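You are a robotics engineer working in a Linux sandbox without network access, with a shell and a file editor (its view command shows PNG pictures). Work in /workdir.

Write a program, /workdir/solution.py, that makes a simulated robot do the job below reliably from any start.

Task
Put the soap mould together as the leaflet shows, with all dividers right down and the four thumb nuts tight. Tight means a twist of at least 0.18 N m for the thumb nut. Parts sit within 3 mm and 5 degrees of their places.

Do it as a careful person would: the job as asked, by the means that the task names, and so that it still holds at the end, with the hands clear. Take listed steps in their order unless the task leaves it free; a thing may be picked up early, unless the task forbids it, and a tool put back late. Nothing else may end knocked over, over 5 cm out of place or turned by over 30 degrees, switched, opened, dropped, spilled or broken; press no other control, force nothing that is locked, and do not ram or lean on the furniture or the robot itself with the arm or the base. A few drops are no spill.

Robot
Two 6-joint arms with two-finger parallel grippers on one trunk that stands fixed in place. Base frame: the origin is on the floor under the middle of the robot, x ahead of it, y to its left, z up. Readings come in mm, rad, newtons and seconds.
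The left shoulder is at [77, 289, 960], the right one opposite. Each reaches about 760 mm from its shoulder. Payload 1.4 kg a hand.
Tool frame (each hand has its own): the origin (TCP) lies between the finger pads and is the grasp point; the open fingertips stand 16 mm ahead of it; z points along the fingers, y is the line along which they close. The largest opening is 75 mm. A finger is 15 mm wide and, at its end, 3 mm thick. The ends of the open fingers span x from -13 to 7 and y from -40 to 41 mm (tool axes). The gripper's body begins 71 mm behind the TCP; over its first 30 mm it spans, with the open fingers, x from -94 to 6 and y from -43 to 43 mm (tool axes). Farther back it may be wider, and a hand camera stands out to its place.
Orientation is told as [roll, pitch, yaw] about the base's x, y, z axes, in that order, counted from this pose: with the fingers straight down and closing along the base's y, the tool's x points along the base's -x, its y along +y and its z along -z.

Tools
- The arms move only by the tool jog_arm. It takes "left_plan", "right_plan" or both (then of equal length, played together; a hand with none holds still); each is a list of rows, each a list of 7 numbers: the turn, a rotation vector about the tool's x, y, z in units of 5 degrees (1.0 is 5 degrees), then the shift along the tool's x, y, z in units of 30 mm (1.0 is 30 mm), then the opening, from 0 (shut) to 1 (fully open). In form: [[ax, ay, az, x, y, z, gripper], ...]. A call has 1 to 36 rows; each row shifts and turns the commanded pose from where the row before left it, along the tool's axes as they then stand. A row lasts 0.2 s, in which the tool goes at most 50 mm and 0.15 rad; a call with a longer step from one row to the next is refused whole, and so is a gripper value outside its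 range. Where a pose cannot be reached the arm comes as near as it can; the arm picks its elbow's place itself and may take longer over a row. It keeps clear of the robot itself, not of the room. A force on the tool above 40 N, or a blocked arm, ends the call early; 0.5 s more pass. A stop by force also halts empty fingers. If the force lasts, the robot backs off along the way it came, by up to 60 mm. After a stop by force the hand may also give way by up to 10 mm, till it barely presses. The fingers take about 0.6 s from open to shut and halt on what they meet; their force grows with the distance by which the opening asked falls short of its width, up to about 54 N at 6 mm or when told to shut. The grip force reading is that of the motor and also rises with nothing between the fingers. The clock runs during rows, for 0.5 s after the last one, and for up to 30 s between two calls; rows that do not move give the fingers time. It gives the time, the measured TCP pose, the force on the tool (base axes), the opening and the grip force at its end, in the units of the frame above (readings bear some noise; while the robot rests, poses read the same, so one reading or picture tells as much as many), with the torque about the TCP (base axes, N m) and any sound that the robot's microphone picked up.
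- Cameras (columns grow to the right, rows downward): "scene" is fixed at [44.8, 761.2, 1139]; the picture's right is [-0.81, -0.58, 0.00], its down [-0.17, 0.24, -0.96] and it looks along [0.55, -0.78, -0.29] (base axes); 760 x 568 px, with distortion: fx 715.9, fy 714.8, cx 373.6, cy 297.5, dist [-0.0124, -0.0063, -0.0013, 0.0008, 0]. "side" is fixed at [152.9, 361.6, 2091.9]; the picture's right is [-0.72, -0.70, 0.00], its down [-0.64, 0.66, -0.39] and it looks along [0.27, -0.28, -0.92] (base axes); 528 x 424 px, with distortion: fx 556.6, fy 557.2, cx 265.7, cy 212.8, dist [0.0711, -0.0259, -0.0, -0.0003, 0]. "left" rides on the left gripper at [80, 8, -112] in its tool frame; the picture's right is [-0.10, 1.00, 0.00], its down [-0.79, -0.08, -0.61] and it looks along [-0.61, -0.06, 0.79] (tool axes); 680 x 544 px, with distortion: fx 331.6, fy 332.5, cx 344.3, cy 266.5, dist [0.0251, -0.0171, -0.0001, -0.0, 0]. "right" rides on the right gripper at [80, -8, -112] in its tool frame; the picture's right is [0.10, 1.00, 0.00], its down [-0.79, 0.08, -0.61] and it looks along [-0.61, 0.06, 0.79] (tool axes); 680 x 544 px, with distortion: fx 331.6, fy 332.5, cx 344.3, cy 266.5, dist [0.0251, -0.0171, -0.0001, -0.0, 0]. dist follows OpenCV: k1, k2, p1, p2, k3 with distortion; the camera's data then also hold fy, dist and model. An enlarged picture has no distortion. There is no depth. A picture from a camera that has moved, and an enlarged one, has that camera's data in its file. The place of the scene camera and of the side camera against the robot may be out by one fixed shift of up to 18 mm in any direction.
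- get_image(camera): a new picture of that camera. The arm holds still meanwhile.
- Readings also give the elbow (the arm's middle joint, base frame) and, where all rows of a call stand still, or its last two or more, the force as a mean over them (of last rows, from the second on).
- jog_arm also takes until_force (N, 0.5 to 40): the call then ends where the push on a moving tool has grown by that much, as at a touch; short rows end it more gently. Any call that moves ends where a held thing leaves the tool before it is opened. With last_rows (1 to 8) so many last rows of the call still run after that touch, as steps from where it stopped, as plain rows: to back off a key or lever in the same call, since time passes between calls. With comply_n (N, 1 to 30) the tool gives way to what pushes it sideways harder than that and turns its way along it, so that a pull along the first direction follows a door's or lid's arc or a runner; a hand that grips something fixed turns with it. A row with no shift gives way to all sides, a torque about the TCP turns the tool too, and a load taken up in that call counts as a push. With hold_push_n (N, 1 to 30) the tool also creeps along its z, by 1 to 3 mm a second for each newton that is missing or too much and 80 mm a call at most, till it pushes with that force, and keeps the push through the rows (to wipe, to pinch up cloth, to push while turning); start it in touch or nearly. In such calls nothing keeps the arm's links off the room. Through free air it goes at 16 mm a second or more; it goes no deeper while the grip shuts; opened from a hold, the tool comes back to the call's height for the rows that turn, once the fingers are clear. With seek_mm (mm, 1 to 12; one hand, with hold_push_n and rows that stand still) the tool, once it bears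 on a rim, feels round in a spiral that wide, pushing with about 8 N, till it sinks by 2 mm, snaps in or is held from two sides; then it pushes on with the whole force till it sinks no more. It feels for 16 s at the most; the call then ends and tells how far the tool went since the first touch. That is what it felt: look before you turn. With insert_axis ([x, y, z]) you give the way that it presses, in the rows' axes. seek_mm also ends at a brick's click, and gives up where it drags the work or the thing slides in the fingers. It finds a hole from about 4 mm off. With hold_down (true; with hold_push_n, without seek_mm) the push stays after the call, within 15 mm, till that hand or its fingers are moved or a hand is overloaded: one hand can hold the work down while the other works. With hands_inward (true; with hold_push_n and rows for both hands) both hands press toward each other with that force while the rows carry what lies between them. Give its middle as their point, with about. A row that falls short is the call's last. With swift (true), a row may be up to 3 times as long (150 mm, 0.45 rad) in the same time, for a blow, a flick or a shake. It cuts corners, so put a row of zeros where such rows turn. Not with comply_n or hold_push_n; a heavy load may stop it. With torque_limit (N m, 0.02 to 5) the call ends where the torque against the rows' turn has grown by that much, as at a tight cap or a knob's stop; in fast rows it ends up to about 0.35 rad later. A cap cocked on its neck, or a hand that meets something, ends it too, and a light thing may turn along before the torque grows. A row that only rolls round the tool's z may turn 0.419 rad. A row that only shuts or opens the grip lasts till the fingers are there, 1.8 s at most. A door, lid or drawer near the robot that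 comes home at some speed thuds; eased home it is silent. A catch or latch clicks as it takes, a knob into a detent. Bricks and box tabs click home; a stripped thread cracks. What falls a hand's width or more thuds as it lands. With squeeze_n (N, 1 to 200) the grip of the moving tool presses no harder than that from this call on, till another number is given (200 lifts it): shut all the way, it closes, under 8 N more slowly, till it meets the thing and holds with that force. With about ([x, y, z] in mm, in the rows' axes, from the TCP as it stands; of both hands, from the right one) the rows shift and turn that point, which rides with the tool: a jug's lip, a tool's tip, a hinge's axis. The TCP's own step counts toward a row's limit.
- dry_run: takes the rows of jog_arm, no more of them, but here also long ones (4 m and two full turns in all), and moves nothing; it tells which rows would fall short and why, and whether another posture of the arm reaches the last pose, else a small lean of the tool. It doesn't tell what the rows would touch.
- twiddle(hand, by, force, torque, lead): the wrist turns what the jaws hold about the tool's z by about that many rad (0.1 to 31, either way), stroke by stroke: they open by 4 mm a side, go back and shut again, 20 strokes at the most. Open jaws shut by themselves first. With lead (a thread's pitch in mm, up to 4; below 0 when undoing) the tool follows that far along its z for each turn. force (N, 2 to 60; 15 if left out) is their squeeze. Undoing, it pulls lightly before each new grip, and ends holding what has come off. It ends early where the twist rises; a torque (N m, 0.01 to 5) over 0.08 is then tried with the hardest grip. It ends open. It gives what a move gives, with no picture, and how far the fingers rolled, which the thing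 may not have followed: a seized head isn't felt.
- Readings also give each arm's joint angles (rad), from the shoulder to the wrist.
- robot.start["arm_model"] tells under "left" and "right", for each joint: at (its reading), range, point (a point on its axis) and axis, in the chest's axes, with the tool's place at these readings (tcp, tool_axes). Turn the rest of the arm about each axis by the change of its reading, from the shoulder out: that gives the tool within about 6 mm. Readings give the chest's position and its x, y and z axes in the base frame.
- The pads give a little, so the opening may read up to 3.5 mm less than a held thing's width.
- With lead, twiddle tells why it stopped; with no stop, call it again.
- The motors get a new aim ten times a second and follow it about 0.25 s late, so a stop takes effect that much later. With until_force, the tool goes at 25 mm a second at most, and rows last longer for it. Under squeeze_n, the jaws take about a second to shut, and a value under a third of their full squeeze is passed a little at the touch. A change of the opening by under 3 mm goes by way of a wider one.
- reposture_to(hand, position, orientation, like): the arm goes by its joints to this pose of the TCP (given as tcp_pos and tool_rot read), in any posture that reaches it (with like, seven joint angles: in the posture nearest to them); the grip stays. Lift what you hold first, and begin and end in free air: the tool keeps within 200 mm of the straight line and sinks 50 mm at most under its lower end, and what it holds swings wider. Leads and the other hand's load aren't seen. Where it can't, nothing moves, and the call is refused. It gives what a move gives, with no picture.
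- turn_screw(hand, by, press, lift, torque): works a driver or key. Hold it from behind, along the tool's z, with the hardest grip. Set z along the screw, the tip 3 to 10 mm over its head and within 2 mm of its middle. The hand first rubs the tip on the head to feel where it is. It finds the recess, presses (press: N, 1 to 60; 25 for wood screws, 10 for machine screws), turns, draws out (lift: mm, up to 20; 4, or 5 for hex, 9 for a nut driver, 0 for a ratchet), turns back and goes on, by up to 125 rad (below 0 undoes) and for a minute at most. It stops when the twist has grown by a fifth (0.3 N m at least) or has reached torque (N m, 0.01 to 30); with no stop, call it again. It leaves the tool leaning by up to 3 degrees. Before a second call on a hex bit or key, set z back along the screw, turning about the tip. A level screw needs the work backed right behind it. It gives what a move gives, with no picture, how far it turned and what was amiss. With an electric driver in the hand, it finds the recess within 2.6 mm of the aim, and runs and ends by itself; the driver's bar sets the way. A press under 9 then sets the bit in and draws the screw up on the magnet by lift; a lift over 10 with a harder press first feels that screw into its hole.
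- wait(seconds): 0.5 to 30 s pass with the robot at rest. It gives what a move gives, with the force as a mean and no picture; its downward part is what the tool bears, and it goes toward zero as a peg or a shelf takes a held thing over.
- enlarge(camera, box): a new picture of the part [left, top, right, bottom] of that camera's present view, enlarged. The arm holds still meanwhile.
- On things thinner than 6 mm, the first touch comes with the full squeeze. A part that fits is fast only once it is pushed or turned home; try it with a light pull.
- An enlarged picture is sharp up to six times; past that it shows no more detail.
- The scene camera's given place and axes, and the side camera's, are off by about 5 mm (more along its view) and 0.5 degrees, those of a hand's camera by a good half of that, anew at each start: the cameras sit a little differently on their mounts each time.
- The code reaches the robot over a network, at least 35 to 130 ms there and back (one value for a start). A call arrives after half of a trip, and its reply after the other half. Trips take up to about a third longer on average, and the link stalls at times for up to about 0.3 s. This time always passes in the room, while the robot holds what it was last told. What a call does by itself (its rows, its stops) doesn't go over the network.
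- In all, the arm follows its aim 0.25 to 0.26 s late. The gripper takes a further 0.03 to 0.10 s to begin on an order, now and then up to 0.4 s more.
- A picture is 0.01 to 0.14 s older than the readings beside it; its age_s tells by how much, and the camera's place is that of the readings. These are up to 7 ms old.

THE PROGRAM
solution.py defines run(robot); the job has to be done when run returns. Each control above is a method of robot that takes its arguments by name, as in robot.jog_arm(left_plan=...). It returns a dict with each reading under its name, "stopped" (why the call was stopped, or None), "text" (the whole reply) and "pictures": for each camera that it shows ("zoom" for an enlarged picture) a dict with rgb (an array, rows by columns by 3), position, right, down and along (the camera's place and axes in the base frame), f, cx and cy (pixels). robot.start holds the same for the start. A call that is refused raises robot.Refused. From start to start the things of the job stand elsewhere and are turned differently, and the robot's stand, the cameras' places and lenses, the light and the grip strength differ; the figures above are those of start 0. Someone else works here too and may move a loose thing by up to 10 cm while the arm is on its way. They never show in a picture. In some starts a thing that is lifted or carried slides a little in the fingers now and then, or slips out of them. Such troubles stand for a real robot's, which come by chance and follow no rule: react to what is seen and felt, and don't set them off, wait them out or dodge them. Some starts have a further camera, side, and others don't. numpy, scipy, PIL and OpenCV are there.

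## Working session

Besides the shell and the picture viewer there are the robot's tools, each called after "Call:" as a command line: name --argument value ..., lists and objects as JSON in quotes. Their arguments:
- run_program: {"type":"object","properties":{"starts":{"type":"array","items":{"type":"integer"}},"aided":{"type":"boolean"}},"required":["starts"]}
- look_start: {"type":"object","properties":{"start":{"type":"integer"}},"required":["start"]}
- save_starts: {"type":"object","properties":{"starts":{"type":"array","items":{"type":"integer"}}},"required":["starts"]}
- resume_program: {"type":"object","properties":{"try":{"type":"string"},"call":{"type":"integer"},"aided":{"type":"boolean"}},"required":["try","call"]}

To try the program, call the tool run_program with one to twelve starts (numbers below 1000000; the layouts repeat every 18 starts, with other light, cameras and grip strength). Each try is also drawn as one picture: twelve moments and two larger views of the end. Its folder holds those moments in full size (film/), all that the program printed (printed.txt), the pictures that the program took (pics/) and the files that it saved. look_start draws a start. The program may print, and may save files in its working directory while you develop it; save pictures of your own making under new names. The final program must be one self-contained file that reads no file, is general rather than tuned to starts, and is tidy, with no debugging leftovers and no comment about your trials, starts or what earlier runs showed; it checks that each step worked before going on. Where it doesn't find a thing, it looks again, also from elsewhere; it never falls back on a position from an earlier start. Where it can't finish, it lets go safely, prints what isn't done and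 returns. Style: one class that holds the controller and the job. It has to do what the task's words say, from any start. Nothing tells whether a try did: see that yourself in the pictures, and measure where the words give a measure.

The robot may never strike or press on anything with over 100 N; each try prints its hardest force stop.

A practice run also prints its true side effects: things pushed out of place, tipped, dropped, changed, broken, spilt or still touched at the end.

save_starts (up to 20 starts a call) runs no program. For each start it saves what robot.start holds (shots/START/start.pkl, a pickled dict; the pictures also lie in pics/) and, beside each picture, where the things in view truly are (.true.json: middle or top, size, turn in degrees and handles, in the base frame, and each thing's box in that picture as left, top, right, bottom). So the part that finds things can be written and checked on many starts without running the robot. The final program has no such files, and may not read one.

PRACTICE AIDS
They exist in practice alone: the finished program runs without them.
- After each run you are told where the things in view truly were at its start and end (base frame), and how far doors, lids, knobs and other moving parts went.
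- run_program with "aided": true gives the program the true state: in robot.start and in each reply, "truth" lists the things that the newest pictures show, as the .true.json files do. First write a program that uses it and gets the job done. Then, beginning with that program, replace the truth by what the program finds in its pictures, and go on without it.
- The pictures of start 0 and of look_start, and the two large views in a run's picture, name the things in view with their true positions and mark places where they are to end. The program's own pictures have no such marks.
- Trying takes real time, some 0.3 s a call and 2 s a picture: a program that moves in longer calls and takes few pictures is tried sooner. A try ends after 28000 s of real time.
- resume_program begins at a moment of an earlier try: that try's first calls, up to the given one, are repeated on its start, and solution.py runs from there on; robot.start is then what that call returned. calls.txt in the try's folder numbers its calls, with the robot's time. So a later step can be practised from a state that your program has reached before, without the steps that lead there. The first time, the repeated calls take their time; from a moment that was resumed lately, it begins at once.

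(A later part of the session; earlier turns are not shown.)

```bash
cd /workdir && cat src/10_geometry* src/20_state*
```

```text
"""Puts the soap mould together with two soft arms and their hand cameras.

One Kalman filter holds the errors of both arms and the poses of all parts. Every picture
refines it by fitting the parts' known edges, so that the hands can be placed relative to the
parts far better than their readings allow. Lengths are in mm and angles in rad.
"""
import contextlib
import itertools

import cv2
import numpy as np
from scipy.interpolate import interp1d
from scipy.linalg import block_diag
from scipy.spatial import ConvexHull, KDTree
from scipy.spatial.transform import Rotation

X, Y, Z = np.eye(3)
PIVOT = np.array([450.0, 0.0, 780.0])  # small motions are written as twists about this point


class Record:
    """A plain bundle of named values."""

    def __init__(self, **values):
        vars(self).update(values)


TUNE = Record(sample=1.5, px=0.3, mm=0.2, dilate=1.0, extra=1.0, final=1.6)
# ---------------------------------------------------------------------------- rigid motions

def turn(axis, angle):
    x, y, z = axis
    cross = np.array([[0, -z, y], [z, 0, -x], [-y, x, 0]])
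    return np.eye(3) + np.sin(angle) * cross + (1 - np.cos(angle)) * cross @ cross


def frame(position=(0, 0, 0), rotation=np.eye(3)):
    pose = np.eye(4)
    pose[:3, :3], pose[:3, 3] = rotation, position
    return pose


def inverse(pose):
    return frame(-pose[:3, :3].T @ pose[:3, 3], pose[:3, :3].T)


def carry(pose, points):
    return np.asarray(points) @ pose[:3, :3].T + pose[:3, 3]


def shifted(pose, by):
    return frame(by) @ pose


def stepped(pose, step):
    """The pose after a shift and a turn, both given in its own axes."""
    return pose @ frame(step[:3], Rotation.from_rotvec(step[3:]).as_matrix())


def step_between(start, end):
    change = inverse(start) @ end
    return np.r_[change[:3, 3], Rotation.from_matrix(change[:3, :3]).as_rotvec()]


def twist_of_step(pose):
    """The matrix that turns a small step in the pose's own axes into a twist."""
    rotation = pose[:3, :3]
    lever = np.cross(pose[:3, 3] - PIVOT, rotation.T).T
    return np.block([[rotation, lever], [np.zeros((3, 3)), rotation]])


def unit(vectors):
    return vectors / (np.linalg.norm(vectors, axis=-1, keepdims=True) + 1e-12)


def heading(pose):
    return np.arctan2(pose[1, 0], pose[0, 0])


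def wrapped(angle, period=2 * np.pi):
    return (angle + period / 2) % period - period / 2


# ---------------------------------------------------------------------------- the arms

DOWN = np.diag([-1.0, 1.0, -1.0])  # the tool's axes at roll = pitch = yaw = 0
WRIST_TO_TCP = np.array([44.0, 0.0, 166.3])
UPPER_ARM, FOREARM, WRIST = 264.0, np.array([245.0, 0.0, 60.0]), 74.0
JOINTS = [0, 1, 3, 4, 5, 6]  # the readings that belong to moving joints
LOWEST = np.array([-2.58, -0.62, 0.42, -1.535, 0.035, -2.059])
HIGHEST = np.array([3.0, 2.059, 3.05, 1.535, 3.106, 2.059])
LINK_MASSES = np.array([1.47, 0.98, 0.47, 0.4, 0.9])
STIFFNESS = np.array([80, 80, 80, 10, 10, 10]) * 1000.0  # N mm per rad
LAG = np.array([[5.5, 22, 12, 13, 13, 12], [-5.5, -31, -18, -11, -13, -12]]) / 1000  # forth, back
WOBBLE = np.array([1.0, 1.2, 1.5, 2.0, 2.0, 2.0]) / 1000
STEP = np.array([0.9, 0.6, 0.6, 1.0, 1.5, 2.0]) / 1000  # smaller moves aren't worth making
LEVERS = np.array([420, 420, 330, 260, 240, 240])  # about how far each joint moves hand and load
OPENING = 75.0
LONGEST_ROW = np.array([46, 0.144])  # shift and turn

# How the joints may leave the straight way after its start and before its end: raised, or at random.
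RAISINGS = np.array(sorted(itertools.product((0, 0.1, 0.2, 0.35), repeat=2), key=sum))
DETOURS = np.vstack([RAISINGS[..., None] * [0, -1, 0, 1, 0, 0],
                     (np.random.default_rng(0).random((90, 2, 3)) - [0, 0, 0.5])
                     @ [[0, -0.6, 0, 0.6, 0, 0], [0, -0.7, 0.7, 0, 0, 0], [0.7, 0, 0, 0, 0, 0.7]]])


def tool_pose(position, roll_pitch_yaw):
    return frame(position, Rotation.from_euler('xyz', roll_pitch_yaw).as_matrix() @ DOWN)


def chain(side, q):
    """The tool's pose and each joint's point and axis; side is 1 on the left, -1 on the right."""
    swing = turn(Z, -side * q[0])
    pitched = swing @ turn(Y, q[1] + q[2] + q[3] - np.pi)
    rolled = pitched @ turn(X, side * (q[4] - np.pi / 2))
    root = np.array([60.0, 300.0 * side, 960.0])
    shoulder = root + 20 * swing[:, 0]
    elbow = shoulder + swing @ turn(Y, q[1]) @ (UPPER_ARM * Z)
    wrist = elbow + swing @ turn(Y, q[1] + q[2] - np.pi / 2) @ FOREARM
    hand = wrist - WRIST * pitched[:, 2]
    rotation = rolled @ turn(Z, side * q[5]) @ DOWN
    points = np.array([root, shoulder, elbow, wrist, hand, hand])
    axes = np.array([-side * Z, *[swing[:, 1]] * 3, side * pitched[:, 0], side * rolled[:, 2]])
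    return frame(hand + rotation @ WRIST_TO_TCP, rotation), points, axes


def joints_for(side, pose):
    """The joint angles for a pose or an array of poses; NaN where the arm is too short."""
    hand = pose[..., :3, 3] - pose[..., :3, :3] @ WRIST_TO_TCP - [60, 300 * side, 960]
    x, y, z = np.moveaxis(hand, -1, 0)
    east, north, up = np.moveaxis(pose[..., :3, :3] @ DOWN, (-2, -1), (0, 1))
    swing = np.arctan2(y, x)
    ahead, across = (np.cos(swing) * a + np.sin(swing) * b for a, b in ((east, north), (north, -east)))
    pitch, roll = np.arctan2(ahead[2], up[2]), np.arcsin(np.clip(-across[2], -1, 1))
    out, height = np.hypot(x, y) - 20 + WRIST * np.sin(pitch), z + WRIST * np.cos(pitch)
    span, forearm = np.hypot(out, height), np.linalg.norm(FOREARM)
    span = np.where((150 < span) & (span < UPPER_ARM + forearm), span, np.nan)
    bend = np.arccos((span ** 2 - UPPER_ARM ** 2 - forearm ** 2) / (2 * UPPER_ARM * forearm))
    shoulder = np.arctan2(out, height) - np.arctan2(forearm * np.sin(bend),
                                                    UPPER_ARM + forearm * np.cos(bend))
    elbow = bend + np.arctan2(FOREARM[2], FOREARM[0])
    return np.stack([-side * swing, shoulder, elbow, pitch + np.pi - shoulder - elbow,
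                     side * roll + np.pi / 2, side * np.arctan2(across[0], across[1])], -1)


def jacobian(points, axes, about):
    return np.vstack([np.cross(axes, about - points).T, axes.T])


def gravity_torques(pose, points, axes):
    centres = np.vstack([(points[1:4] + points[2:5]) / 2, points[4], carry(pose, [-44, 0, -100])])
    weights = -9.81e-3 * LINK_MASSES[:, None] * Z
    return np.array([0.0] + [axes[j] @ np.cross(centres[j - 1:] - points[j], weights[j - 1:]).sum(0)
                             for j in range(1, 6)])


def friction_scale(side, q):
    """The shoulder's friction grows with the weight that it bears."""
    return np.r_[1, (gravity_torques(*chain(side, q))[1] + 2) / 12.2, np.ones(4)]


def corners(low, high):
    return np.array(list(itertools.product(*zip(low, high))), float)


def finger_piece(*levels):
    return np.array([(x, y, z) for z, back, thickness in levels
                     for x in (back, 7) for y in (0, thickness)], float)


# Convex pieces in the tool's axes; a finger's y counts outward from its pad.
FINGER = [finger_piece((16, -8, 3), (0, -17, 5)), finger_piece((0, -17, 5), (-30, -46, 16)),
          finger_piece((-30, -46, 16), (-58, -94, 24), (-71, -94, 24))]
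PALM = corners((-94, -48, -101), (7, 48, -66))
MOTOR = corners((-80, -32, -250), (-10, 32, -101))
CAMERA = corners((64, -26, -150), (116, 26, -106))
FINGER_PLANES, BODY_PLANES = ([np.unique(ConvexHull(piece).equations.round(6), axis=0) for piece in group]
                              for group in (FINGER, (PALM, MOTOR, CAMERA)))


def distance(points, pieces):
    """About how far the nearest of the points is from convex pieces given by their planes."""
    return min((points @ planes[:, :3].T + planes[:, 3]).max(1).min(initial=999) for planes in pieces)


def box_distance(points, boxes):
    return np.maximum(boxes[:, :1] - points, points - boxes[:, 1:]).max(2).min(initial=999)


def between(start, end, share):
    """The pose that lies this share of the straight way from start to end."""
    return stepped(start, share * step_between(start, end))


def eased(count):
    """Shares of a way that begin and end gently."""
    return (1 - np.cos(np.linspace(0, np.pi, int(np.ceil(count)) + 2)[1:])) / 2


# ---------------------------------------------------------------------------- the kit

TABLE, BOARD, PLATE = 740.0, 746.0, 15.5  # heights of table and board, thickness of the base
STUDS = np.array([(121, 82), (-121, 82), (-121, -82), (121, -82)], float)
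STUD_TOP, WALL_TOP, DIVIDER_TOP = 49.5, 40.0, 56.0  # above the base
# On the board: each rack's middle, how far its pegs stand from that, and the bar's thickness.
RACKS = [(-295, -20, 83.1, 5), (-295, 40, 83.1, 12), (-295, 100, 83.1, 12),
         (-240, -100, 42.5, 5), (240, -100, 42.5, 5)]
PEGS = [(along + a * spacing, across + b * (thickness / 2 + 4.3))
        for along, across, spacing, thickness in RACKS for a in (-1, 1) for b in (-1, 1)]
WEIGHTS = {'end': 1.0, 'side': 0.55, 'long divider': 0.6, 'short divider': 0.3, 'nut': 0.15}  # N

# In the board's axes (x to the right, y away from the robot): the leaflet's easel, the wall
# and its window's sill.
LEAFLET = np.array([(x, 155 + 0.72 * z, z) for x in range(-235, 226, 10) for z in range(0, 271, 10)])
WALL, SILL = 570.0, 535.0

# Mean and spread of (log brightness, log red/green, log blue/green) against the board's colour.
COLOURS = {
    'board': ((-0.08, 0, 0), (0.24, 0.028, 0.035)),
    'table': ((0.3, 0.08, -0.01), (0.22, 0.025, 0.03)),
    'white': ((0.45, 0.04, 0.05), (0.24, 0.03, 0.04)),
    'pine': ((-0.1, 0.28, -0.31), (0.32, 0.05, 0.08)),
    'brown': ((-0.7, 0.41, -0.33), (0.28, 0.07, 0.11)),
    'teal': ((0.05, -0.26, 0.05), (0.28, 0.07, 0.04)),
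    'black': ((-1.05, 0.13, -0.07), (0.35, 0.05, 0.06)),
    'brass': ((-0.4, 0.22, -0.75), (0.35, 0.08, 0.2)),
    'steel': ((-0.15, 0.18, -0.15), (0.4, 0.06, 0.09))}
CLASSES = list(COLOURS)


def prism_edges(outline, low, high, bevel, axes=np.eye(3)):
    """Edges as (start, end, one face's normal, the other's, bevel) of an extruded outline."""
    outline = np.c_[outline, np.zeros(len(outline))]
    normals = unit(np.cross(np.roll(outline, -1, 0) - outline, Z))
    edges = []
    for i, (start, end) in enumerate(zip(outline, np.roll(outline, -1, 0))):
        edges.append((start + high * Z, end + high * Z, normals[i], Z))
        edges.append((start + low * Z, end + low * Z, normals[i], -Z))
        if np.cross(normals[i - 1], normals[i])[2] > 0:
            edges.append((start + low * Z, start + high * Z, normals[i - 1], normals[i]))
    return [(*(axes @ vector for vector in edge), bevel) for edge in edges]


def mark_edges(outline, height, way=1):
    """The edges of a patch (or, running clockwise, of a hole) in a face that looks up or down."""
    outline = np.c_[outline, np.full(len(outline), height)]
    return [(start, end, way * Z, way * Z, 0) for start, end in zip(outline, np.roll(outline, -1, 0))]


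def rod_edges(radius, centre, low, high):
    return prism_edges(circle(radius, centre, 12), low, high, 0)[2::3]


def circle(radius, centre=(0, 0), count=16):
    angles = np.arange(count) * 2 * np.pi / count
    return centre + radius * (1 + 3.3 / count ** 2) * np.c_[np.cos(angles), np.sin(angles)]


def oblong(length, width, notches=()):
    """The outline of a rectangle with notches (place, width, depth) in its +y side."""
    a, b = length / 2, width / 2
    outline = [(-a, -b), (a, -b), (a, b)]
    for x, gap, depth in sorted(notches, reverse=True):
        outline += [(x + gap / 2, b), (x + gap / 2, b - depth), (x - gap / 2, b - depth),
                    (x - gap / 2, b)]
    return np.array(outline + [(-a, b)])


def box_skin(low, high, spacing):
    """Points all over the surface of a box."""
    steps = [np.linspace(a, b, int(np.ceil((b - a) / spacing)) + 1) for a, b in zip(low, high)]
    grid = np.stack(np.meshgrid(*steps), -1).reshape(-1, 3)
    return grid[((grid == low) | (grid == high)).any(1)]


def make_shape(painted, boxes, bounds):
    """A part's model: samples along its coloured edges, boxes that fill it and a box around it."""
    rows = []
    for colour, edges in painted:
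        for start, end, first, second, bevel in edges:
            length = np.linalg.norm(end - start)
            count = int(np.clip(round(length / 3), 1, 70))
            spread = ((np.arange(count) + 0.5) / count - 0.5) * max(0.3, 1 - 2 / length)
            centres = (start + end) / 2 + spread[:, None] * (end - start)
            centres -= bevel * (first + second) / (1 + first @ second)
            same = np.r_[unit(end - start), first, second, bevel, CLASSES.index(colour), len(rows)]
            rows.append(np.c_[centres, np.tile(same, (count, 1))])
    rows, bounds = np.vstack(rows), np.array(bounds, float)
    facing = (rows[:, 6:9] * rows[:, 9:12]).sum(1)
    return Record(colour=painted[0][0], centres=rows[:, :3], along=rows[:, 3:6], first=rows[:, 6:9],
                  second=rows[:, 9:12], bevel=rows[:, 12], colours=rows[:, 13].astype(int),
                  segments=rows[:, 14], mark=facing > 0.999, sharp=facing < 0.5, boxes=np.array(boxes, float),
                  bounds=bounds, size=bounds[1] - bounds[0], corners=corners(*bounds),
                  skin=box_skin(*bounds, 5))


def bar_shape(colour, length, width, depth, notches, bevel, axes=np.eye(3), holes=()):
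    a, b, c = length / 2, width / 2, depth / 2
    cuts = [-a] + [x + way * gap / 2 for x, gap, _ in sorted(notches) for way in (-1, 1)] + [a]
    boxes = [((-a, -b, -c), (a, b - notches[0][2], c))]
    boxes += [((start, -b, -c), (end, b, c)) for start, end in zip(cuts[::2], cuts[1::2])]
    turned = np.sort(np.array([((-a, -b, -c), (a, b, c)), *boxes]) @ axes.T, 1)
    edges = prism_edges(oblong(length, width, notches), -c, c, bevel, axes)
    for x, way in itertools.product(holes, (1, -1)):
        edges += mark_edges(circle(3.8, (x, 0), 8)[::-1], way * c, way)
    return make_shape([(colour, edges)], turned[1:], turned[0])


def kit_shapes():
    """Bars have x along them, z upward and their grooves in the +y face."""
    plate, board = ((-140, -100, -PLATE), (140, 100, 0)), ((-430, -140, -6), (430, 140, 0))
    studs = [((x - 2.2, y - 2.2, 0), (x + 2.2, y + 2.2, STUD_TOP)) for x, y in STUDS]
    rods = [edge for stud in STUDS for size in ((3, 3, 37), (2.85, 40, 48.5))
            for edge in rod_edges(size[0], stud, *size[1:])]
    pegs = [((x - 5, y - 4, 0), (x + 5, y + 4, 18)) for x, y in PEGS]
    knob = [((-a, -b, -3.7), (a, b, 8.5)) for a, b in ((11.8, 4.5), (8.9, 8.9), (4.5, 11.8))]
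    posts = [edge for peg in PEGS for edge in prism_edges(oblong(10, 8) + peg, 0, 18, 0.7)]
    shapes = {
        'board': make_shape([('board', prism_edges(oblong(860, 280), -6, 0, 1)), ('pine', posts)],
                            [board, *pegs], board),
        'base': make_shape([('pine', prism_edges(oblong(280, 200), -PLATE, 0, 1.3)),
                            ('white', mark_edges(oblong(218, 107.2), 0.5)), ('steel', rods)],
< truncated lines 324-418 >
...15))):
        room = 7.5 - 8 * abs(np.sin(lean))  # under the fingertips while the nut stands upright
        beyond = np.clip(room / np.cos(lean), 3, 6.5) if np.cos(lean) > 0.6 else 6.5
        pad = about @ frame(2.5 * Z, turn(Y, lean) @ DOWN) @ frame((beyond - 8) * Z)
        yield pad, 25, 2 * min(abs(lean + 0.26), abs(abs(lean) - np.pi) + 0.5), lean


def bar_holds(kind):
    shape = SHAPES[kind]
    places = {'end': (0, 18, 36, 80), 'side': (0, 18, 56, 76, 98), 'long divider': (0, 18, 58, 80, 98),
              'short divider': (0, 26, 34)}[kind]
    for family, (quarter, along, half, lean) in enumerate(itertools.product(
            range(4), sorted({way * x for x in places for way in (1, -1)}), (0, 1),
            np.radians(np.arange(-48, 49, 12)))):
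        width, height = shape.size[[1 + quarter % 2, 2 - quarter % 2]]
        deepest = height - min(2, height / 5) - 8 * np.cos(lean) - 8 * abs(np.sin(lean))
        for depth in (13, 7, 2) if height > 30 else (deepest, deepest - height / 4):
            pad = frame(rotation=turn(X, quarter * np.pi / 2)) @ frame(
                (along, 0, height / 2 - depth), turn(Y, lean) @ turn(Z, half * np.pi) @ DOWN)
            if distance(carry(inverse(pad), shape.skin[::7]) + 8 * Z, BODY_PLANES) > 6:
                cost = abs(along) / 50 + 1.5 * abs(lean) + (min(13, deepest) - depth) ** 2 / 80
                yield pad, width, cost, family


def holds_of(kind):
    """The ways to hold a part, as the tool's poses in the part's axes.

    Where the arm is too short for a bar, the hand comes at it askew, and the shutting fingers set it
    straight: one that stands is rolled about its length, one that lies is swung round on the table.
    """
    pads, widths, costs, families = map(np.array, zip(*(nut_holds() if kind == 'nut' else bar_holds(kind))))
    skews = np.radians(np.arange(-42, 43, 6) if kind != 'nut' else [0])
    axes = np.where(widths[:, None] > 30, np.cross(X, pads[:, :3, 1]), X)
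    skewed = np.repeat(pads[:, None], len(skews), 1)
    for index, skew in enumerate(skews):
        skewed[:, index, :3, :3] = Rotation.from_rotvec(skew * axes).as_matrix() @ pads[:, :3, :3]
    excess = (widths[:, None] + 14 * abs(np.sin(skews))) / np.cos(skews) - widths[:, None]
    upright = (SYMMETRIES[kind][:, None] @ pads)[..., 2, 2].min(0) < (0.55 if kind == 'nut' else -0.55)
    unsure = 1 + 1.5 * (abs(pads[:, 0, 3]) < 50) + (abs(pads[:, 2, 3]) - SHAPES[kind].size[2] / 2 + 13) / 4
    return Record(tools=pads @ frame(-8 * Z), upright=upright, unsure=unsure, families=families, widths=widths, costs=costs, skewed=skewed @ frame(-8 * Z),
                  excess=excess, skew_costs=np.where(widths[:, None] + excess < OPENING - 9, 4 * abs(skews), np.inf))


HOLDS = {kind: holds_of(kind) for kind in PLACES}
REGRIP = 2.0  # the cost of putting a part down on its way, against that of awkward holds


def resting(kind, x, y, floor, angle=0.0, lying=0):
    """The poses in which a part may rest on a level face, the likeliest first."""
    if kind == 'nut':
        turns = [np.eye(3), turn(X, np.pi)]
        turns += [turn(Z, k * np.pi / 4) @ turn(X, tilt) for tilt in (0.76, np.pi / 2) for k in range(8)]
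    else:
        turns = [turn(Z, angle) @ turn(X, (lying + half) * np.pi / 2) for half in (0, 2)]
    return [frame((x, y, floor - (SHAPES[kind].corners @ each[2]).min()), each) for each in turns]


def cheapest(costs, count):
    """The indices of the lowest finite costs in an array."""
    finite = np.flatnonzero(np.isfinite(costs))
    order = finite[np.argsort(costs.flat[finite], kind='stable')[:count]]
    return order if costs.ndim == 1 else zip(*np.unravel_index(order, costs.shape))


# ---------------------------------------------------------------------------- pictures

CELL, PLAN_CORNER, PLAN_CELLS = 2.5, np.array([200.0, -640.0]), (272, 512)  # the table from above


def colour_features(rgb):
    logs = np.log(np.asarray(rgb, np.float32) + 4)
    return np.stack([logs.mean(-1), logs[..., 0] - logs[..., 1], logs[..., 2] - logs[..., 1]], -1)


def likeness(features, classes, shade=1.0):
    """How well colour features suit the given classes, from 0 to 1; shade excuses darkness."""
    means, spreads = np.array(list(COLOURS.values()), np.float32).transpose(1, 0, 2)
    misses = (features - means[classes]) / spreads[classes]
    misses[misses[..., 0] < 0] /= np.float32([shade, shade ** 0.5, shade ** 0.5])
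    return np.exp(-0.2 * np.square(misses).sum(-1))


def pixels(view, camera_points):
    depth = np.maximum(camera_points[..., 2:], 1)
    return camera_points[..., :2] / depth * view.focal + view.centre


def sample(image, places, border=cv2.BORDER_REPLICATE):
    """The image's values at a 2-D array of pixel places."""
    return cv2.remap(image, places.astype(np.float32), None, cv2.INTER_LINEAR, borderMode=border)


def contour(shape, eye):
    """A shape's edge points as seen from eye, their outward normals and which of them show."""
    sight = unit(eye - shape.centres)
    first, second = (sight * shape.first).sum(1), (sight * shape.second).sum(1)
    middle, outward = unit(shape.first + shape.second), unit(np.cross(shape.along, sight))
    outward *= np.where((outward * middle).sum(1) < 0, -1, 1)[:, None]
    outward[shape.mark] = np.cross(shape.along[shape.mark], Z)
    outline = (first > 0) != (second > 0)
    crease = (first > 0.12) & (second > 0.12) & (shape.mark | shape.sharp)
    points = shape.centres + shape.bevel[:, None] * np.where(outline[:, None], outward, middle)
    return points, outward, outline, crease


def hidden(points, eye, solids):
    """Which of the points lie behind one of the solids, each given as (pose, boxes)."""
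    behind = np.zeros(len(points), bool)
    for pose, boxes in solids:
        back = inverse(pose)
        local = carry(back, points).astype(np.float32)
        slowness = 1 / (unit(carry(back, eye) - local) + 1e-7).astype(np.float32)
        near = (boxes[:, :1].astype(np.float32) + 0.3 - local) * slowness
        far = (boxes[:, 1:].astype(np.float32) - 0.3 - local) * slowness
        enter, leave = np.minimum(near, far).max(2), np.maximum(near, far).min(2)
        behind |= ((enter < leave) & (leave > 0.5)).any(0)
    return behind



def footprint(length, width, angle, radius):
    """A rectangle's share of each cell of a square patch of the plan."""
    x, y = np.mgrid[-radius:radius + 1, -radius:radius + 1] * CELL
    along, across = x * np.cos(angle) + y * np.sin(angle), y * np.cos(angle) - x * np.sin(angle)
    inside = np.minimum(length / 2 - abs(along), width / 2 - abs(across))
    return np.clip(inside / CELL + 0.5, 0, 1).astype(np.float32)


def correlate(plan, weights):
    return cv2.filter2D(plan, -1, weights / weights.sum(), borderType=cv2.BORDER_CONSTANT)


def peaks(rate, angles, count, apart):
    """The best (score, x, y, angle), no two close together; rate gives an angle's plan of scores."""
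    best, turned, found = np.full(PLAN_CELLS, -1, np.float32), np.zeros(PLAN_CELLS), []
    for angle in angles:
        scores = rate(angle)
        turned[scores > best] = angle
        best = np.maximum(best, scores)
    for _ in range(count):
        cell = np.unravel_index(best.argmax(), best.shape)
        angle = turned[cell]
        found.append((best[cell], *(PLAN_CORNER + CELL * np.array(cell)), angle))
        near = cv2.boxPoints((tuple(map(float, cell[::-1])), (apart[1] / CELL, apart[0] / CELL),
                              -np.degrees(angle)))
        cv2.fillConvexPoly(best, near.round().astype(np.int32), -1)
    return found


class Setback(Exception):
    """A step that did not go as planned."""


class Stop(Setback):
    """A move that the robot ended early."""


class MouldAssembler:
    """The controller and the job."""

    def __init__(self, robot):
        self.robot = robot
        self.cov = np.zeros((0, 0))
        self.nodes, self.parts = [], []
        self.left, self.right = self.arms = [self.new_arm('left', 1), self.new_arm('right', -1)]
        self.read(robot.start)
        for arm in self.arms:
            arm.aim = arm.q
        self.ground = self.new_node('table', None, frame(PIVOT), [40, 40, 0.3, 5e-4, 5e-4, 0.1])
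        self.board, self.base = self.new_part('board'), self.new_part('base')
        self.searches = self.drawings = 0
        self.misses = []
        self.kit = [self.new_part(kind) for kind, places in PLACES.items() for _ in places]

    # ------------------------------------------------------------------------ the estimate

    def new_node(self, name, parent, pose, spread, **more):
        """Adds something to the filter whose pose is kept relative to its parent."""
        at = slice(len(self.cov), len(self.cov) + len(spread))
        self.cov = block_diag(self.cov, np.diag(np.square(spread)))
        self.nodes.append(Record(at=at, name=name, parent=parent, T=pose, **more))
        return self.nodes[-1]

    def new_arm(self, name, side):
        """An arm's errors: per joint an offset, sag, play and a passing wobble, and one shift."""
        start = self.robot.start
        tool = tool_pose(start[name + '_tcp_pos'], start[name + '_tool_rot'])
        spread = np.r_[[0.02] * 3, [0.05] * 3, [0.001, 0.003, 0.004, 0.004, 0.003, 0.001],
                       [0.002] * 6, WOBBLE, [10] * 3]
        arm = self.new_node(name, None, tool, spread, side=side, errors=np.zeros(27), q=None,
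                            aim=None, opening=OPENING, slack=np.zeros(6), lag=LAG.copy(),
                            holding=None, anchored=False, tint=np.array([4.9, 0, -0.1]))
        arm.errors[7:10] = 0.001, 0.004, 0.004
        picture = start['pictures'][name]
        axes = np.array([picture['right'], picture['down'], picture['along']]).T
        mount = inverse(tool) @ frame(picture['position'], Rotation.from_matrix(axes).as_matrix())
        arm.camera = self.new_node(name + ' camera', arm, mount, [2] * 3 + [0.005] * 3,
                                   focal=picture['f'], frame=np.array(picture['rgb'].shape[1::-1]),
                                   centre=np.array([picture['cx'], picture['cy']]))
        return arm

    def new_part(self, kind):
        self.parts.append(self.new_node(kind, self.ground, frame(), np.ones(6), shape=SHAPES[kind],
                                        known=False, doubted=False, place=None, done=False, evidence=0))
        return self.parts[-1]

    def read(self, reply):
        """Takes over the readings of a reply."""
        self.reply = reply
        for arm in self.arms:
            arm.width = reply[arm.name + '_gripper_width']
            self.sense(arm, np.array(reply[arm.name + '_joint angles'])[JOINTS],
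                       tool_pose(reply[arm.name + '_tcp_pos'], reply[arm.name + '_tool_rot']))

    def sense(self, arm, q, tool):
        """Sets an arm's joint readings from rough ones and the finer reading of its tool."""
        pose, points, axes = chain(arm.side, q)
        weights = np.r_[[7.0] * 3, [1000.0] * 3]
        rows = weights[:, None] * jacobian(points, axes, pose[:3, 3])
        miss = weights * (step_between(pose, tool).reshape(2, 3) @ pose[:3, :3].T).ravel()
        q = q + np.linalg.solve(rows.T @ rows + np.eye(6) / 0.0015 ** 2, rows.T @ miss)
        if arm.q is not None:
            arm.slack = np.clip(arm.slack + (q - arm.q) / 0.003, -1, 1)
            self.age_wobble(arm, np.linalg.norm(q - arm.q))
        arm.q = q
        self.refresh(arm)

    def age_wobble(self, arm, travel):
        keep = np.exp(-travel / 0.5)
        at = np.arange(18, 24) + arm.at.start
        arm.errors[18:24] *= keep
        self.cov[at] *= keep
        self.cov[:, at] *= keep
        self.cov[at, at] += (1 - keep ** 2) * WOBBLE ** 2

    def bend(self, arm, q, slack):
        """The matrix that turns an arm's errors into what its joints truly are off by."""
        torques = gravity_torques(*chain(arm.side, q))
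        return np.hstack([np.eye(6), np.diag(torques), np.diag(slack), np.eye(6), np.zeros((6, 3))])

    def refresh(self, arm):
        bend = self.bend(arm, arm.q, arm.slack)
        arm.true_q = arm.q + bend @ arm.errors
        pose, points, axes = chain(arm.side, arm.true_q)
        shift = arm.errors[24:]
        arm.T, arm.links = shifted(pose, shift), points + shift
        arm.twist = jacobian(arm.links, axes, PIVOT) @ bend
        arm.twist[:3, 24:] = np.eye(3)

    def pose(self, node):
        return np.eye(4) if node is None else self.pose(node.parent) @ node.T

    def twist(self, node):
        """How the node's pose changes with the filter's state."""
        if node is None:
            return np.zeros((6, len(self.cov)))
        result = self.twist(node.parent)
        if node.at is not None:
            result[:, node.at] += node.twist if node in self.arms else twist_of_step(self.pose(node))
        return result

    def attach(self, node, parent, turned=np.eye(4)):
        """Lets the node ride with another parent from now on, perhaps with other axes."""
        pose = self.pose(node) @ turned
        change = np.eye(len(self.cov))
        change[node.at] = np.linalg.solve(twist_of_step(pose), self.twist(node) - self.twist(parent))
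        self.cov = change @ self.cov @ change.T
        node.parent, node.T = parent, inverse(self.pose(parent)) @ pose

    def put(self, node, parent, pose, spread):
        """Forgets all about the node and starts over from this pose."""
        self.cov[node.at] = 0
        self.cov[:, node.at] = 0
        node.parent, node.T = parent, inverse(self.pose(parent)) @ pose
        self.loosen(node, spread)

    def loosen(self, node, spread):
        self.cov[node.at, node.at] += np.diag(np.square(spread))

    def snapshot(self):
        return self.cov.copy(), [(node, node.errors if node in self.arms else node.T)
                                 for node in self.nodes]

    def restore(self, snapshot, change=None):
        """Returns to a snapshot, with its state changed by the given vector."""
        self.cov = snapshot[0].copy()
        change = np.zeros(len(self.cov)) if change is None else change
        for node, value in snapshot[1]:
            if node in self.arms:
                node.errors = value + change[node.at]
                self.refresh(node)
            else:
                node.T = stepped(value, change[node.at])

    def impose(self, node, reference, wanted, spread):
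        """Tells the filter that the node lies at this pose on the reference, within the spread."""
        pose = self.pose(node)
        rows = np.linalg.solve(twist_of_step(pose), self.twist(node) - self.twist(reference))
        gain = self.cov @ rows.T @ np.linalg.inv(rows @ self.cov @ rows.T + np.diag(np.square(spread)))
        self.restore(self.snapshot(), gain @ step_between(pose, self.pose(reference) @ wanted))
        self.cov -= gain @ rows @ self.cov

    def relative(self, node, reference):
        return inverse(self.pose(reference)) @ self.pose(node)
```

```bash
cd /workdir && sed -n 320,422p src/10_geometry.py
```

```text
        'board': make_shape([('board', prism_edges(oblong(860, 280), -6, 0, 1)), ('pine', posts)],
                            [board, *pegs], board),
        'base': make_shape([('pine', prism_edges(oblong(280, 200), -PLATE, 0, 1.3)),
                            ('white', mark_edges(oblong(218, 107.2), 0.5)), ('steel', rods)],
                           [plate, *studs], plate),
        'end': bar_shape('brown', 190, 22, 40, [(-60.6, 13.1, 6), (0, 6, 6), (60.6, 13.1, 6)], 0.6,
                         holes=(-82, 82)),
        'side': bar_shape('pine', 231, 12, 40, [(-37.5, 6, 5), (37.5, 6, 5)], 0.5),
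        'long divider': bar_shape('white', 231, 56, 5, [(-37.5, 6, 28), (37.5, 6, 28)], 0.4,
                                  turn(X, np.pi / 2)),
        'short divider': bar_shape('teal', 118, 56, 5, [(0, 6.1, 29)], 0.4, turn(X, -np.pi / 2)),
        'nut': make_shape([('black', prism_edges(circle(12.75, count=20), -3.7, 8.5, 0)
                            + mark_edges(circle(3.15, count=8)[::-1], 8.5)),
                           ('brass', prism_edges(circle(8), -8.5, -3.7, 0))],
                          [*knob, ((-6, -6, -8.5), (6, 6, 0))], ((-13, -13, -8.5), (13, 13, 8.5)))}
    for name in ('board', 'base'):
        shapes[name].skin = np.vstack([box_skin(*box, 6) for box in shapes[name].boxes[1:]])
    nut = shapes['nut']
    nut.corners = np.vstack([np.c_[circle(radius, count=10), np.full(10, height)]
                             for radius, height in ((12.5, 8.5), (12.5, -3.7), (7.8, -8.5))])
    nut.skin = np.vstack([nut.corners, 8.5 * Z])
    for name, shape in shapes.items():  # the edges by which a part differs from itself turned over
        shape.flip = frame(4.8 * Z * (name == 'nut'), turn(X, np.pi))
        shape.detail = KDTree(shape.centres).query(carry(shape.flip, shape.centres))[0] > 2.2
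    return shapes


SHAPES = kit_shapes()

# The leaflet's order, with each part's places on the base.
PLACES = {
    'end': [frame((121 * way, 0, 20), turn(Z, way * np.pi / 2)) for way in (1, -1)],
    'side': [frame((0, -60.4, 20)), frame((0, 60.4, 20), turn(Z, np.pi))],
    'long divider': [frame((0, 0, 28))],
    'short divider': [frame((37.5 * way, 0, 28), turn(Z, np.pi / 2)) for way in (1, -1)],
    'nut': [frame((x, y, WALL_TOP + 8.5)) for x, y in STUDS]}
GUIDES = {'side': 'end', 'long divider': 'end', 'short divider': 'side'}


def stage(gate, lifts, along=0.0, matters=(0, 0, 0)):
    """A step of a part's way in.

    It names the height of an edge on which the part may catch, how high each of its two feet is to
    be over that edge, a shift along the part, and which errors (see BIASES) would make it catch.
    """
    return Record(gate=gate, lifts=np.add(gate, lifts), along=along, matters=np.array(matters))


# Long bars go in one foot first; between grooves, that foot then makes room for the other.
BETWEEN_ENDS = [stage(WALL_TOP, (9, 18), -1.3), stage(WALL_TOP, (-6, 3), -1.3, (0, 1, 0)),
                stage(WALL_TOP, (-14, -6), 1.3, (0, 0, 1))]
STAGES = {
    'end': [stage(STUD_TOP, (9, 18)), stage(STUD_TOP, (-6, 3), 0, (1, 1, 0)),
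            stage(STUD_TOP, (-14, -6), 0, (0.5, 0, 1))],
    'side': BETWEEN_ENDS, 'long divider': BETWEEN_ENDS,
    'short divider': [stage(DIVIDER_TOP, (9, 9)), stage(DIVIDER_TOP, (-7, -7), 0, (1, 0, 0)),
                      stage(WALL_TOP, (-7, -7), 0, (0, 0.7, 0.7)), stage(28, (-7, -7), 0, (0, 0.7, 0.7))],
    'nut': [stage(STUD_TOP - WALL_TOP, (9, 9)), stage(STUD_TOP - WALL_TOP, (-7, -7), 0, (1, 0.7, 0.7))]}
SLIDES = [(5, 0, 0), (-5, 0, 0), (0, 5, 0), (0, -5, 0), (0, 0, 0.1), (0, 0, -0.1)]  # in the fingers
NUT_OPENING, TIGHT = 37.0, 0.29  # mm; N m, well over the least twist that counts as tight
# Errors that the pictures may have about a bar: along it, and across it at either foot.
BIASES = np.random.default_rng(0).standard_t(5, (1500, 3)) @ [[0.8, 0, 0], [0, 0.8, 0.8], [0, 0.4, -0.4]]
PATIENCE = 25  # setbacks
SEARCH_ORDER = ['short divider', 'long divider', 'side', 'end', 'nut']

SYMMETRIES = {kind: np.array([frame(rotation=turn(axis, 2 * np.pi * k / count)) for k in range(count)])
              for kind, axis, count in [('end', Y, 2), ('side', Y, 2), ('long divider', Z, 2),
                                        ('short divider', Z, 2), ('nut', Z, 18)]}

# Joint readings, alike for both arms, from which the hands look over the table.
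OUTLOOKS = [joints_for(1, tool_pose(position, np.radians(angles))) for position, angles in [
    ((330, 130, 1040), (0, -15, -15)), ((370, 110, 970), (-15, -12, 25)),
    ((420, 370, 1020), (0, -20, 10)), ((290, 360, 1000), (0, 5, 35)),
    ((380, 190, 960), (0, -5, -60)), ((400, 250, 990), (-12, -12, 50))]]
SEARCHES = [(0, 1, 2, 3), (4, 5, 2, 0)]
MEETINGS = np.array([tool_pose(position, np.radians(angles)) for position in itertools.product(
    (330, 400), (-70, 0, 70), (930,)) for angles in itertools.product(
    range(-80, 81, 20), range(-80, 81, 20), range(-100, 101, 25))])  # where a hand offers a part
PARKED = {name: joints_for(1, tool_pose((280, aside, 1010), np.radians((0, -10, 0))))
          for name, aside in (('left', 420), ('right', 360))}


def hand_gap(points, width):
    """The gap between points, given in the tool's axes, and a hand that is open this wide."""
    near = points[np.all((points > (-150, -110, -290)) & (points < (160, 110, 60)), 1)]
    low = near[near[:, 2] > -110]
    return min(distance(near, BODY_PLANES),
               distance(np.c_[low[:, 0], abs(low[:, 1]) - width / 2, low[:, 2]], FINGER_PLANES))


def hand_skin(width):
    """Points all over a hand that is open this wide."""
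    finger = np.vstack([np.linspace(a, b, 5) for piece in FINGER for a, b in itertools.combinations(piece, 2)])
    finger = np.unique((finger / 2).round() * 2, axis=0) + width / 2 * Y
    return np.vstack([finger, finger * [1, -1, 1], *[box_skin(box[0], box[-1], 20) for box in (PALM, MOTOR, CAMERA)]])


def nut_holds():
    for about, lean in itertools.product(SYMMETRIES['nut'], np.radians(np.arange(-180, 180, 15))):
        room = 7.5 - 8 * abs(np.sin(lean))  # under the fingertips while the nut stands upright
        beyond = np.clip(room / np.cos(lean), 3, 6.5) if np.cos(lean) > 0.6 else 6.5
        pad = about @ frame(2.5 * Z, turn(Y, lean) @ DOWN) @ frame((beyond - 8) * Z)
        yield pad, 25, 2 * min(abs(lean + 0.26), abs(abs(lean) - np.pi) + 0.5), lean
```

```bash
cd /workdir && cat src/40_finding.py src/60_survey.py
```

```text
    # ------------------------------------------------------------------------ finding

    def floor(self, points, below=None):
        """The height of the table, the board or the base under each point."""
        points = np.atleast_2d(points)
        heights = np.full(len(points), TABLE)
        for part in (self.board, self.base):
            if part is below:
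                break
            if part.known:
                pose = self.pose(part)
                local = (points[:, :2] - pose[:2, 3]) @ pose[:2, :2]
                heights[np.all(abs(local) < part.shape.size[:2] / 2, 1)] = pose[2, 3]
        return heights

    @staticmethod
    def chance(view, colour):
        """Each pixel's chance of showing a class of colour."""
        if view.chances is None:
            features = colour_features(view.smooth) - view.tint.astype(np.float32)
            alike = np.stack([likeness(features, k) ** 1.5 for k in range(CLASSES.index('steel'))])
            view.chances = (255 * alike / (alike.sum(0) + 0.01)).astype(np.uint8)
        return view.chances[CLASSES.index(colour)] / np.float32(255)

    def plan_of(self, views, images, height):
        """The mean of the views' images on a level plane, seen from above, without known parts."""
        total, seen = np.zeros((2, *PLAN_CELLS), np.float32)
        for view, image in zip(views, images):
            blocked = view.blocked.copy()
            self.paint(blocked, view, [carry(self.pose(part), part.shape.corners)
                                       for part in self.kit
                                       if part.known and (self.base.known or part.parent is not self.base)])
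            to_camera = inverse(self.pose(view.node))
            plane = np.c_[CELL * to_camera[:3, 1], CELL * to_camera[:3, 0],
                          carry(to_camera, [*PLAN_CORNER, height])]
            lens = np.array([[view.focal, 0, view.centre[0]], [0, view.focal, view.centre[1]], Z])
            free = (blocked == 0).astype(np.float32)
            warped = cv2.warpPerspective(np.dstack([image * free, free]), lens @ plane, PLAN_CELLS[::-1],
                                         flags=cv2.INTER_LINEAR | cv2.WARP_INVERSE_MAP)
            x, y = np.ogrid[:PLAN_CELLS[0], :PLAN_CELLS[1]]
            depth = plane[2, 0] * y + plane[2, 1] * x + plane[2, 2]
            weight = (depth > 30) * np.minimum(1, (300 / np.maximum(depth, 1)) ** 2)
            total += warped[..., 0] * weight
            seen += warped[..., 1] * weight
        return total / (seen + 0.05)

    def guess_base(self, view):
        """Where a view most likely shows a pale sheet in a frame of pine."""
        features = colour_features(view.smooth) - view.tint.astype(np.float32)
        warmth = np.clip((features[..., 1] - features[..., 2] - 0.25) / 0.2, 0, 1)
        pine, pale = (self.plan_of([view], [tone * np.clip((features[..., 0] - least) / 0.4, 0, 1)],
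                                   BOARD + PLATE) for tone, least in ((warmth, -0.6), (1 - warmth, 0)))

        def rate(angle):
            sheet, plate, around = (footprint(*size, angle, 76)
                                    for size in ((218, 107), (280, 200), (320, 240)))
            border = correlate(pine - pale, plate - sheet) - correlate(pine, around - plate)
            return np.minimum(border, 1.5 * correlate(pale - pine, sheet))

        _, x, y, angle = peaks(rate, np.radians(np.arange(0, 180, 5)), 1, (1, 1))[0]
        angle = heading(self.pose(self.base)) + wrapped(angle - heading(self.pose(self.base)), np.pi)
        return frame((x, y, BOARD + PLATE), turn(Z, angle))

    def find_base(self, view):
        """Anchors a view on the base, however far the wrist is off; tells whether that worked."""
        base, arm, before, tint, trials = self.base, view.arm, self.snapshot(), view.tint, []
        mould = [base] + [part for part in self.kit if part.parent is base]
        for tilt in itertools.product((0,) if arm.anchored else (0, -0.06, 0.06), repeat=2):
            guess = np.zeros(len(self.cov))
            guess[arm.at][3:5] = tilt
            self.restore(before, guess)
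            view.tint, known = tint, base.known
            pose = self.guess_base(view)
            if not known:
                self.put(base, self.ground, pose, [2, 2, 0.3, 0.001, 0.001, 0.02])
            self.impose(base, view.node, inverse(self.pose(view.node)) @ pose, [7, 7, 30, 0.2, 0.2, 0.05])
            base.known = True
            self.note_tint(view)
            share, count = self.agreement(self.fit([view], mould, 0.8), base)
            trials.append((share * min(1, count / (150 if len(mould) == 1 else 60)), self.snapshot(), view.tint))
            base.known = known
            if trials[-1][0] > 0.85:
                break
        share, after, found_tint = max(trials, key=lambda trial: trial[0])
        found = share > 0.72
        self.restore(after if found else before)
        view.tint = arm.tint = found_tint if found else tint
        base.known |= found
        return found

    def find_board(self, views):
        """Finds the board by its rim; that also tells the arms' errors far from the base."""
        grey, pale = (self.plan_of(views, [self.chance(view, name) for view in views],
                                   BOARD) for name in ('board', 'table'))

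        def rate(angle):
            inner, board, around = (footprint(860 + rim, 280 + rim, angle, 196) for rim in (-50, 0, 50))
            return correlate(grey - pale, board - inner) + correlate(pale - grey, around - board)

        _, x, y, angle = peaks(rate, np.radians(np.arange(-98, -81, 1.0)), 1, (1, 1))[0]
        before = self.snapshot()
        self.put(self.board, self.ground, frame((x, y, BOARD), turn(Z, angle)),
                 [6, 4, 0.3, 0.001, 0.001, 0.01])
        found = self.fit(views, [self.board, self.base])
        self.board.known = self.agreement(found, self.board)[0] > 0.5
        if not self.board.known:
            self.restore(before)

    def unexplained(self, view, colour):
        """Each pixel's chance of showing something of this colour other than the base."""
        if colour == 'black':  # shade is as dark as a nut, so go by the contrast with what is around
            if view.specks is None:
                features = colour_features(view.smooth) - view.tint.astype(np.float32)
                size = int(view.focal / 6)
                depth = cv2.morphologyEx(features[..., 0].copy(), cv2.MORPH_BLACKHAT, np.ones((size, size)))
                warmth = features[..., 1] - features[..., 2]
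                view.specks = np.clip((depth - 0.3) / 0.3, 0, 1) * np.clip((0.55 - warmth) / 0.15, 0, 1)
            return view.specks
        covered = np.zeros_like(view.blocked)
        if colour in ('pine', 'white'):
            self.paint(covered, view, [carry(self.pose(self.base), self.base.shape.corners)])
        return self.chance(view, colour) * (1 - np.float32(0.6) * covered)

    def guesses(self, kind, views):
        """Likely places of parts of a kind, best first, each with the poses that it may stand for."""
        shape, found = SHAPES[kind], []
        images = [self.unexplained(view, shape.colour) for view in views]
        cells = PLAN_CORNER + CELL * np.moveaxis(np.indices(PLAN_CELLS), 0, -1)
        board = self.pose(self.board)
        right, back = np.moveaxis((cells - board[:2, 3]) @ board[:2, :2], -1, 0)
        on_table = (right < WALL - 15) & (-160 < back) & (back < np.where(abs(right) < 225, 160, 290))
        for lying in (0, 1) if kind != 'nut' else (0,):
            length, width, height = shape.size[[0, 1 + lying, 2 - lying]]
            low, high = (self.plan_of(views, images, BOARD - 3 + share * height)
                         for share in (0.4, 0.85))
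            solid = np.sqrt(low * high)

            def rate(angle):
                body, near, around = (footprint(length + rim, width + more * rim, angle, int(length / 2 / CELL) + 22)
                                      for rim, more in ((-2, 0.5), (6, 3), (24, 1.5)))
                return on_table * (correlate(solid, body) - correlate(solid, np.maximum(around - near, 0)))

            angles = np.radians(np.arange(0, 180, 2.5 if kind != 'nut' else 180))
            for score, x, y, angle in peaks(rate, angles, 4, (length, width + 24)):
                found.append((score - 0.1 * lying, resting(kind, x, y, self.floor([x, y])[0], angle, lying)))
        return sorted(found, key=lambda guess: -guess[0])

    def merit(self, found, part):
        """How well the pictures bear a part out, by its edges and by its colour within and around."""
        inside, outside = [], []
        for edges in found:
            if edges.part is part:
                image = self.unexplained(edges.view, part.shape.colour)
                own = edges.bold & (edges.colours == CLASSES.index(part.shape.colour))
                mask = np.zeros_like(edges.view.blocked)
                self.paint(mask, edges.view, [carry(self.pose(part), part.shape.corners)])
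                spots = edges.spots[own] + 4 * edges.normals[own]
                if own.any():
                    beyond = sample(mask, spots[None])[0] == 0
                    outside += list(sample(image, spots[None])[0][beyond])
                    inside += list(sample(image, (edges.spots - 2.5 * edges.normals)[None, own])[0])
        share, count = self.agreement(found, part)
        return (share + np.mean(inside) - np.mean(outside or [0])) / 2 if count > 15 and inside else 0

    def in_rack(self, part):
        """The pose on the board that a rack allows a bar which stands in it, or None."""
        pose, (length, width, height) = self.relative(part, self.board), part.shape.size
        for along, across, spacing, thickness in RACKS if self.board.known else []:
            off = abs(pose[:3, 3] - (along, across, height / 2))
            if round(width) == thickness and np.all(off < (spacing + length / 2, 7, 12)) and np.all(
                    abs(np.diag(pose)) > (0.99, 0.9, 0.9, 0)):
                return frame((pose[0, 3], across, height / 2), np.diag(np.sign(np.diag(pose)[:3])))
        return None

    def settle(self, part):
        """Tells the filter what a rack does to a bar."""
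        if part.parent is self.ground and (pose := self.in_rack(part)) is not None:
            self.impose(part, self.board, pose, [99, 0.7, 0.5, 0.025, 0.004, 0.005])

    def restart(self, part, pose):
        """Lets a part's estimate begin anew from a rough pose."""
        spread = [3, 3, 3, 0.15, 0.15, 0.001] if part.name == 'nut' else [5, 3, 3, 0.12, 0.03, 0.025]
        self.put(part, self.ground, pose, spread)
        self.settle(part)

    def trial(self, part, views, pose):
        """Fits the part from this pose without keeping anything; gives the merit and the pose."""
        before, parent = self.snapshot(), part.parent
        self.restart(part, pose)
        solids = self.solids(part)
        shown = [(self.edges_in(view, part, solids), view) for view in views]
        shown = [(len(edges.spots) * np.ptp(edges.spots, axis=0).max(), view)
                 for edges, view in shown if edges is not None]
        found = self.fit([view for _, view in sorted(shown, key=lambda pair: -pair[0])[:3]], [part])
        merit, fitted, part.parent = self.merit(found, part), part.T, parent
        self.restore(before)
        return Record(merit=merit, pose=self.pose(self.ground) @ fitted)

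    def free_racks(self, shape):
        """The poses of a bar of this shape, either way up, in the racks that suit it and seem empty."""
        length, width, height = shape.size
        taken = [pose[1::-1, 3] for part in self.kit if part.known and (pose := self.in_rack(part)) is not None]
        for along, across, spacing, thickness in RACKS:
            if round(width) == thickness and 2 < length / spacing < 3 and not any(
                    y == across and x * along > 0 for y, x in taken):
                pose = self.pose(self.board) @ frame((along, across, height / 2))
                yield from (pose, pose @ shape.flip)

    def find_part(self, part, views, thorough):
        """Searches the views for a part whose place isn't known."""
        trials = [self.trial(part, views, pose) for pose in self.free_racks(part.shape)]
        self.note('racks', part, np.array([trial.merit for trial in trials]))
        for index, (score, poses) in enumerate(self.guesses(part.name, views)[:4]):
            if score > 0.12 and all(trial.merit < (0.72 if index else 0.85) for trial in trials):
                trials += [self.trial(part, views, pose) for pose in poses[:2]]
                if thorough and all(trial.merit < 0.75 for trial in trials):
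                    trials += [self.trial(part, views, pose) for pose in poses[2:]]
                self.note('trials', part, score, poses[0][:2, 3], np.array([trial.merit for trial in trials[-len(poses):]]))
        best = max(trials, key=lambda trial: trial.merit, default=None)
        if best and best.merit > 0.48:
            self.restart(part, best.pose)
            part.known, part.evidence = True, 0
            part.doubted = part.name == 'nut' and best.merit < 0.75 and not thorough
            self.note('found', part, round(best.merit, 2))
            for view in views:
                if min(self.agreement(self.fit([view], [part]), part)[0], best.merit) > 0.65:
                    self.weigh_flip(view, part)
    # ------------------------------------------------------------------------ looking

    def look(self, arm, points=None, parts=None):
        """Takes a picture and refines the estimate by it."""
        view = self.photograph(arm, points)
        self.interpret([view], parts)
        return view

    def interpret(self, views, parts=None):
        """Fits the parts to views of one moment; notes in each how well it bears each part out."""
        for view in views:
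            self.note_tint(view)
        parts, before = [part for part in parts or self.parts if part.known], self.snapshot()

        def attempt(fitted, shaken=(), slid=None, slide=None):
            self.restore(before)
            for node in shaken:
                self.shake(node)
            if slid:
                slid.T = stepped(slid.T, slide)
                self.loosen(slid, [1.5, 0, 1.5, 0, 0.03, 0])
            found = self.fit(views, fitted)
            seen = {part: self.agreement(found, part) for part in fitted}
            each = [{part: self.agreement([edges for edges in found if edges.view is view], part)
                     for part in fitted} for view in views]
            return Record(total=sum((share - 0.45) * count for share, count in seen.values()), seen=seen,
                          each=each, state=self.snapshot(), how=(shaken, slid, slide))

        def better(old, new, doubtful):
            margin = 0.06 * min(old.seen[part][1] for part in doubtful) + 0.02 * abs(old.total)
            return new if new.total > old.total + margin else old

        best = attempt(parts)
        poor = [part for part, (share, count) in best.seen.items() if share < 0.72 and count > 20]
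        if poor:
            loose = [part for part in poor if not part.done and part.parent not in self.arms]
            best = better(best, attempt(parts, [*loose, self.ground, *[view.arm for view in views]]), poor)
        for index, view in enumerate(views):
            held = self.other(view.arm).holding
            if held in parts and best.each[index][held][0] < 0.72:
                self.restore(best.state)
                slides = [np.r_[x, 0, z, 0, tilt, 0] for x, z, tilt in [*SLIDES, (self.best_shift(held, views), 0, 0)]]
                best = better(best, max((attempt(parts, best.how[0], held, slide) for slide in slides),
                                        key=lambda each: each.total), [held])
        self.restore(best.state)
        sound = [part for part, (share, count) in best.seen.items() if share > 0.45 or count < 12]
        if len(sound) < len(parts):
            attempt(sound, *best.how)
        for part, (share, count) in best.seen.items():
            part.doubted = share < 0.35 and count > 40 or part.doubted and (share < 0.8 or count < 20)
        for view, seen in zip(views, best.each):
            for part, (share, _) in seen.items():
                if part in self.kit and part.name != 'nut' and part.parent is not self.base and share > 0.7:
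                    self.weigh_flip(view, part)
        for view, view.seen in zip(views, best.each):
            self.note('look', view.arm, view, best.how)

    def best_shift(self, part, views):
        """How far a bar has to be shifted along its length for its ends and grooves to fit the views."""
        pose, scores = part.T, {0: 0}
        for shift in np.arange(-110, 111, 1.25) if part.name != 'nut' else []:
            part.T = pose @ frame(shift * X)
            found = [edges for view in views if (edges := self.edges_in(view, part, self.solids()))]
            for edges in found:
                self.trace(edges, 2.5)
            scores[shift] = sum(edges.trust @ (self.marks(edges) - 0.45) for edges in found)
        part.T = pose
        return max(scores, key=scores.get)

    def shake(self, node):
        """Allows for a larger error than usual."""
        if node in self.arms:
            self.loosen(node, np.r_[np.zeros(18), 3 * WOBBLE, np.zeros(3)])
        else:
            self.loosen(node, [4, 4, 3, 0.04, 0.04, 0.03] if node in self.kit else [4, 4, 0, 0, 0, 0.015])
        if node in self.kit:
            self.settle(node)

    def survey(self, outlooks, thorough=False):
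        """Looks over the table with both hands and searches for all that isn't known."""
        views = []
        for index in outlooks:
            for arm in self.arms:
                arm.opening = 0
            self.travel_both({arm: OUTLOOKS[index] for arm in self.arms})
            for arm in self.arms:
                if arm.anchored and self.base.known:
                    views.append(self.keep(self.look(arm)))
                else:
                    view = self.photograph(arm)
                    arm.anchored |= self.find_base(view)
                    views += [self.keep(view)] if arm.anchored else []
            if len(views) > 3 and self.base.known and not self.board.known:
                self.find_board(views)
                for view in views:
                    self.note_tint(view)
        for part in sorted(self.kit, key=lambda part: SEARCH_ORDER.index(part.name)):
            if not part.known and self.board.known:
                self.find_part(part, views, thorough)
        self.drop_views()
        return views

    def park(self, *arms):
        self.travel_both({arm: PARKED[arm.name] for arm in arms if abs(arm.q - PARKED[arm.name]).max() > 0.1})
```

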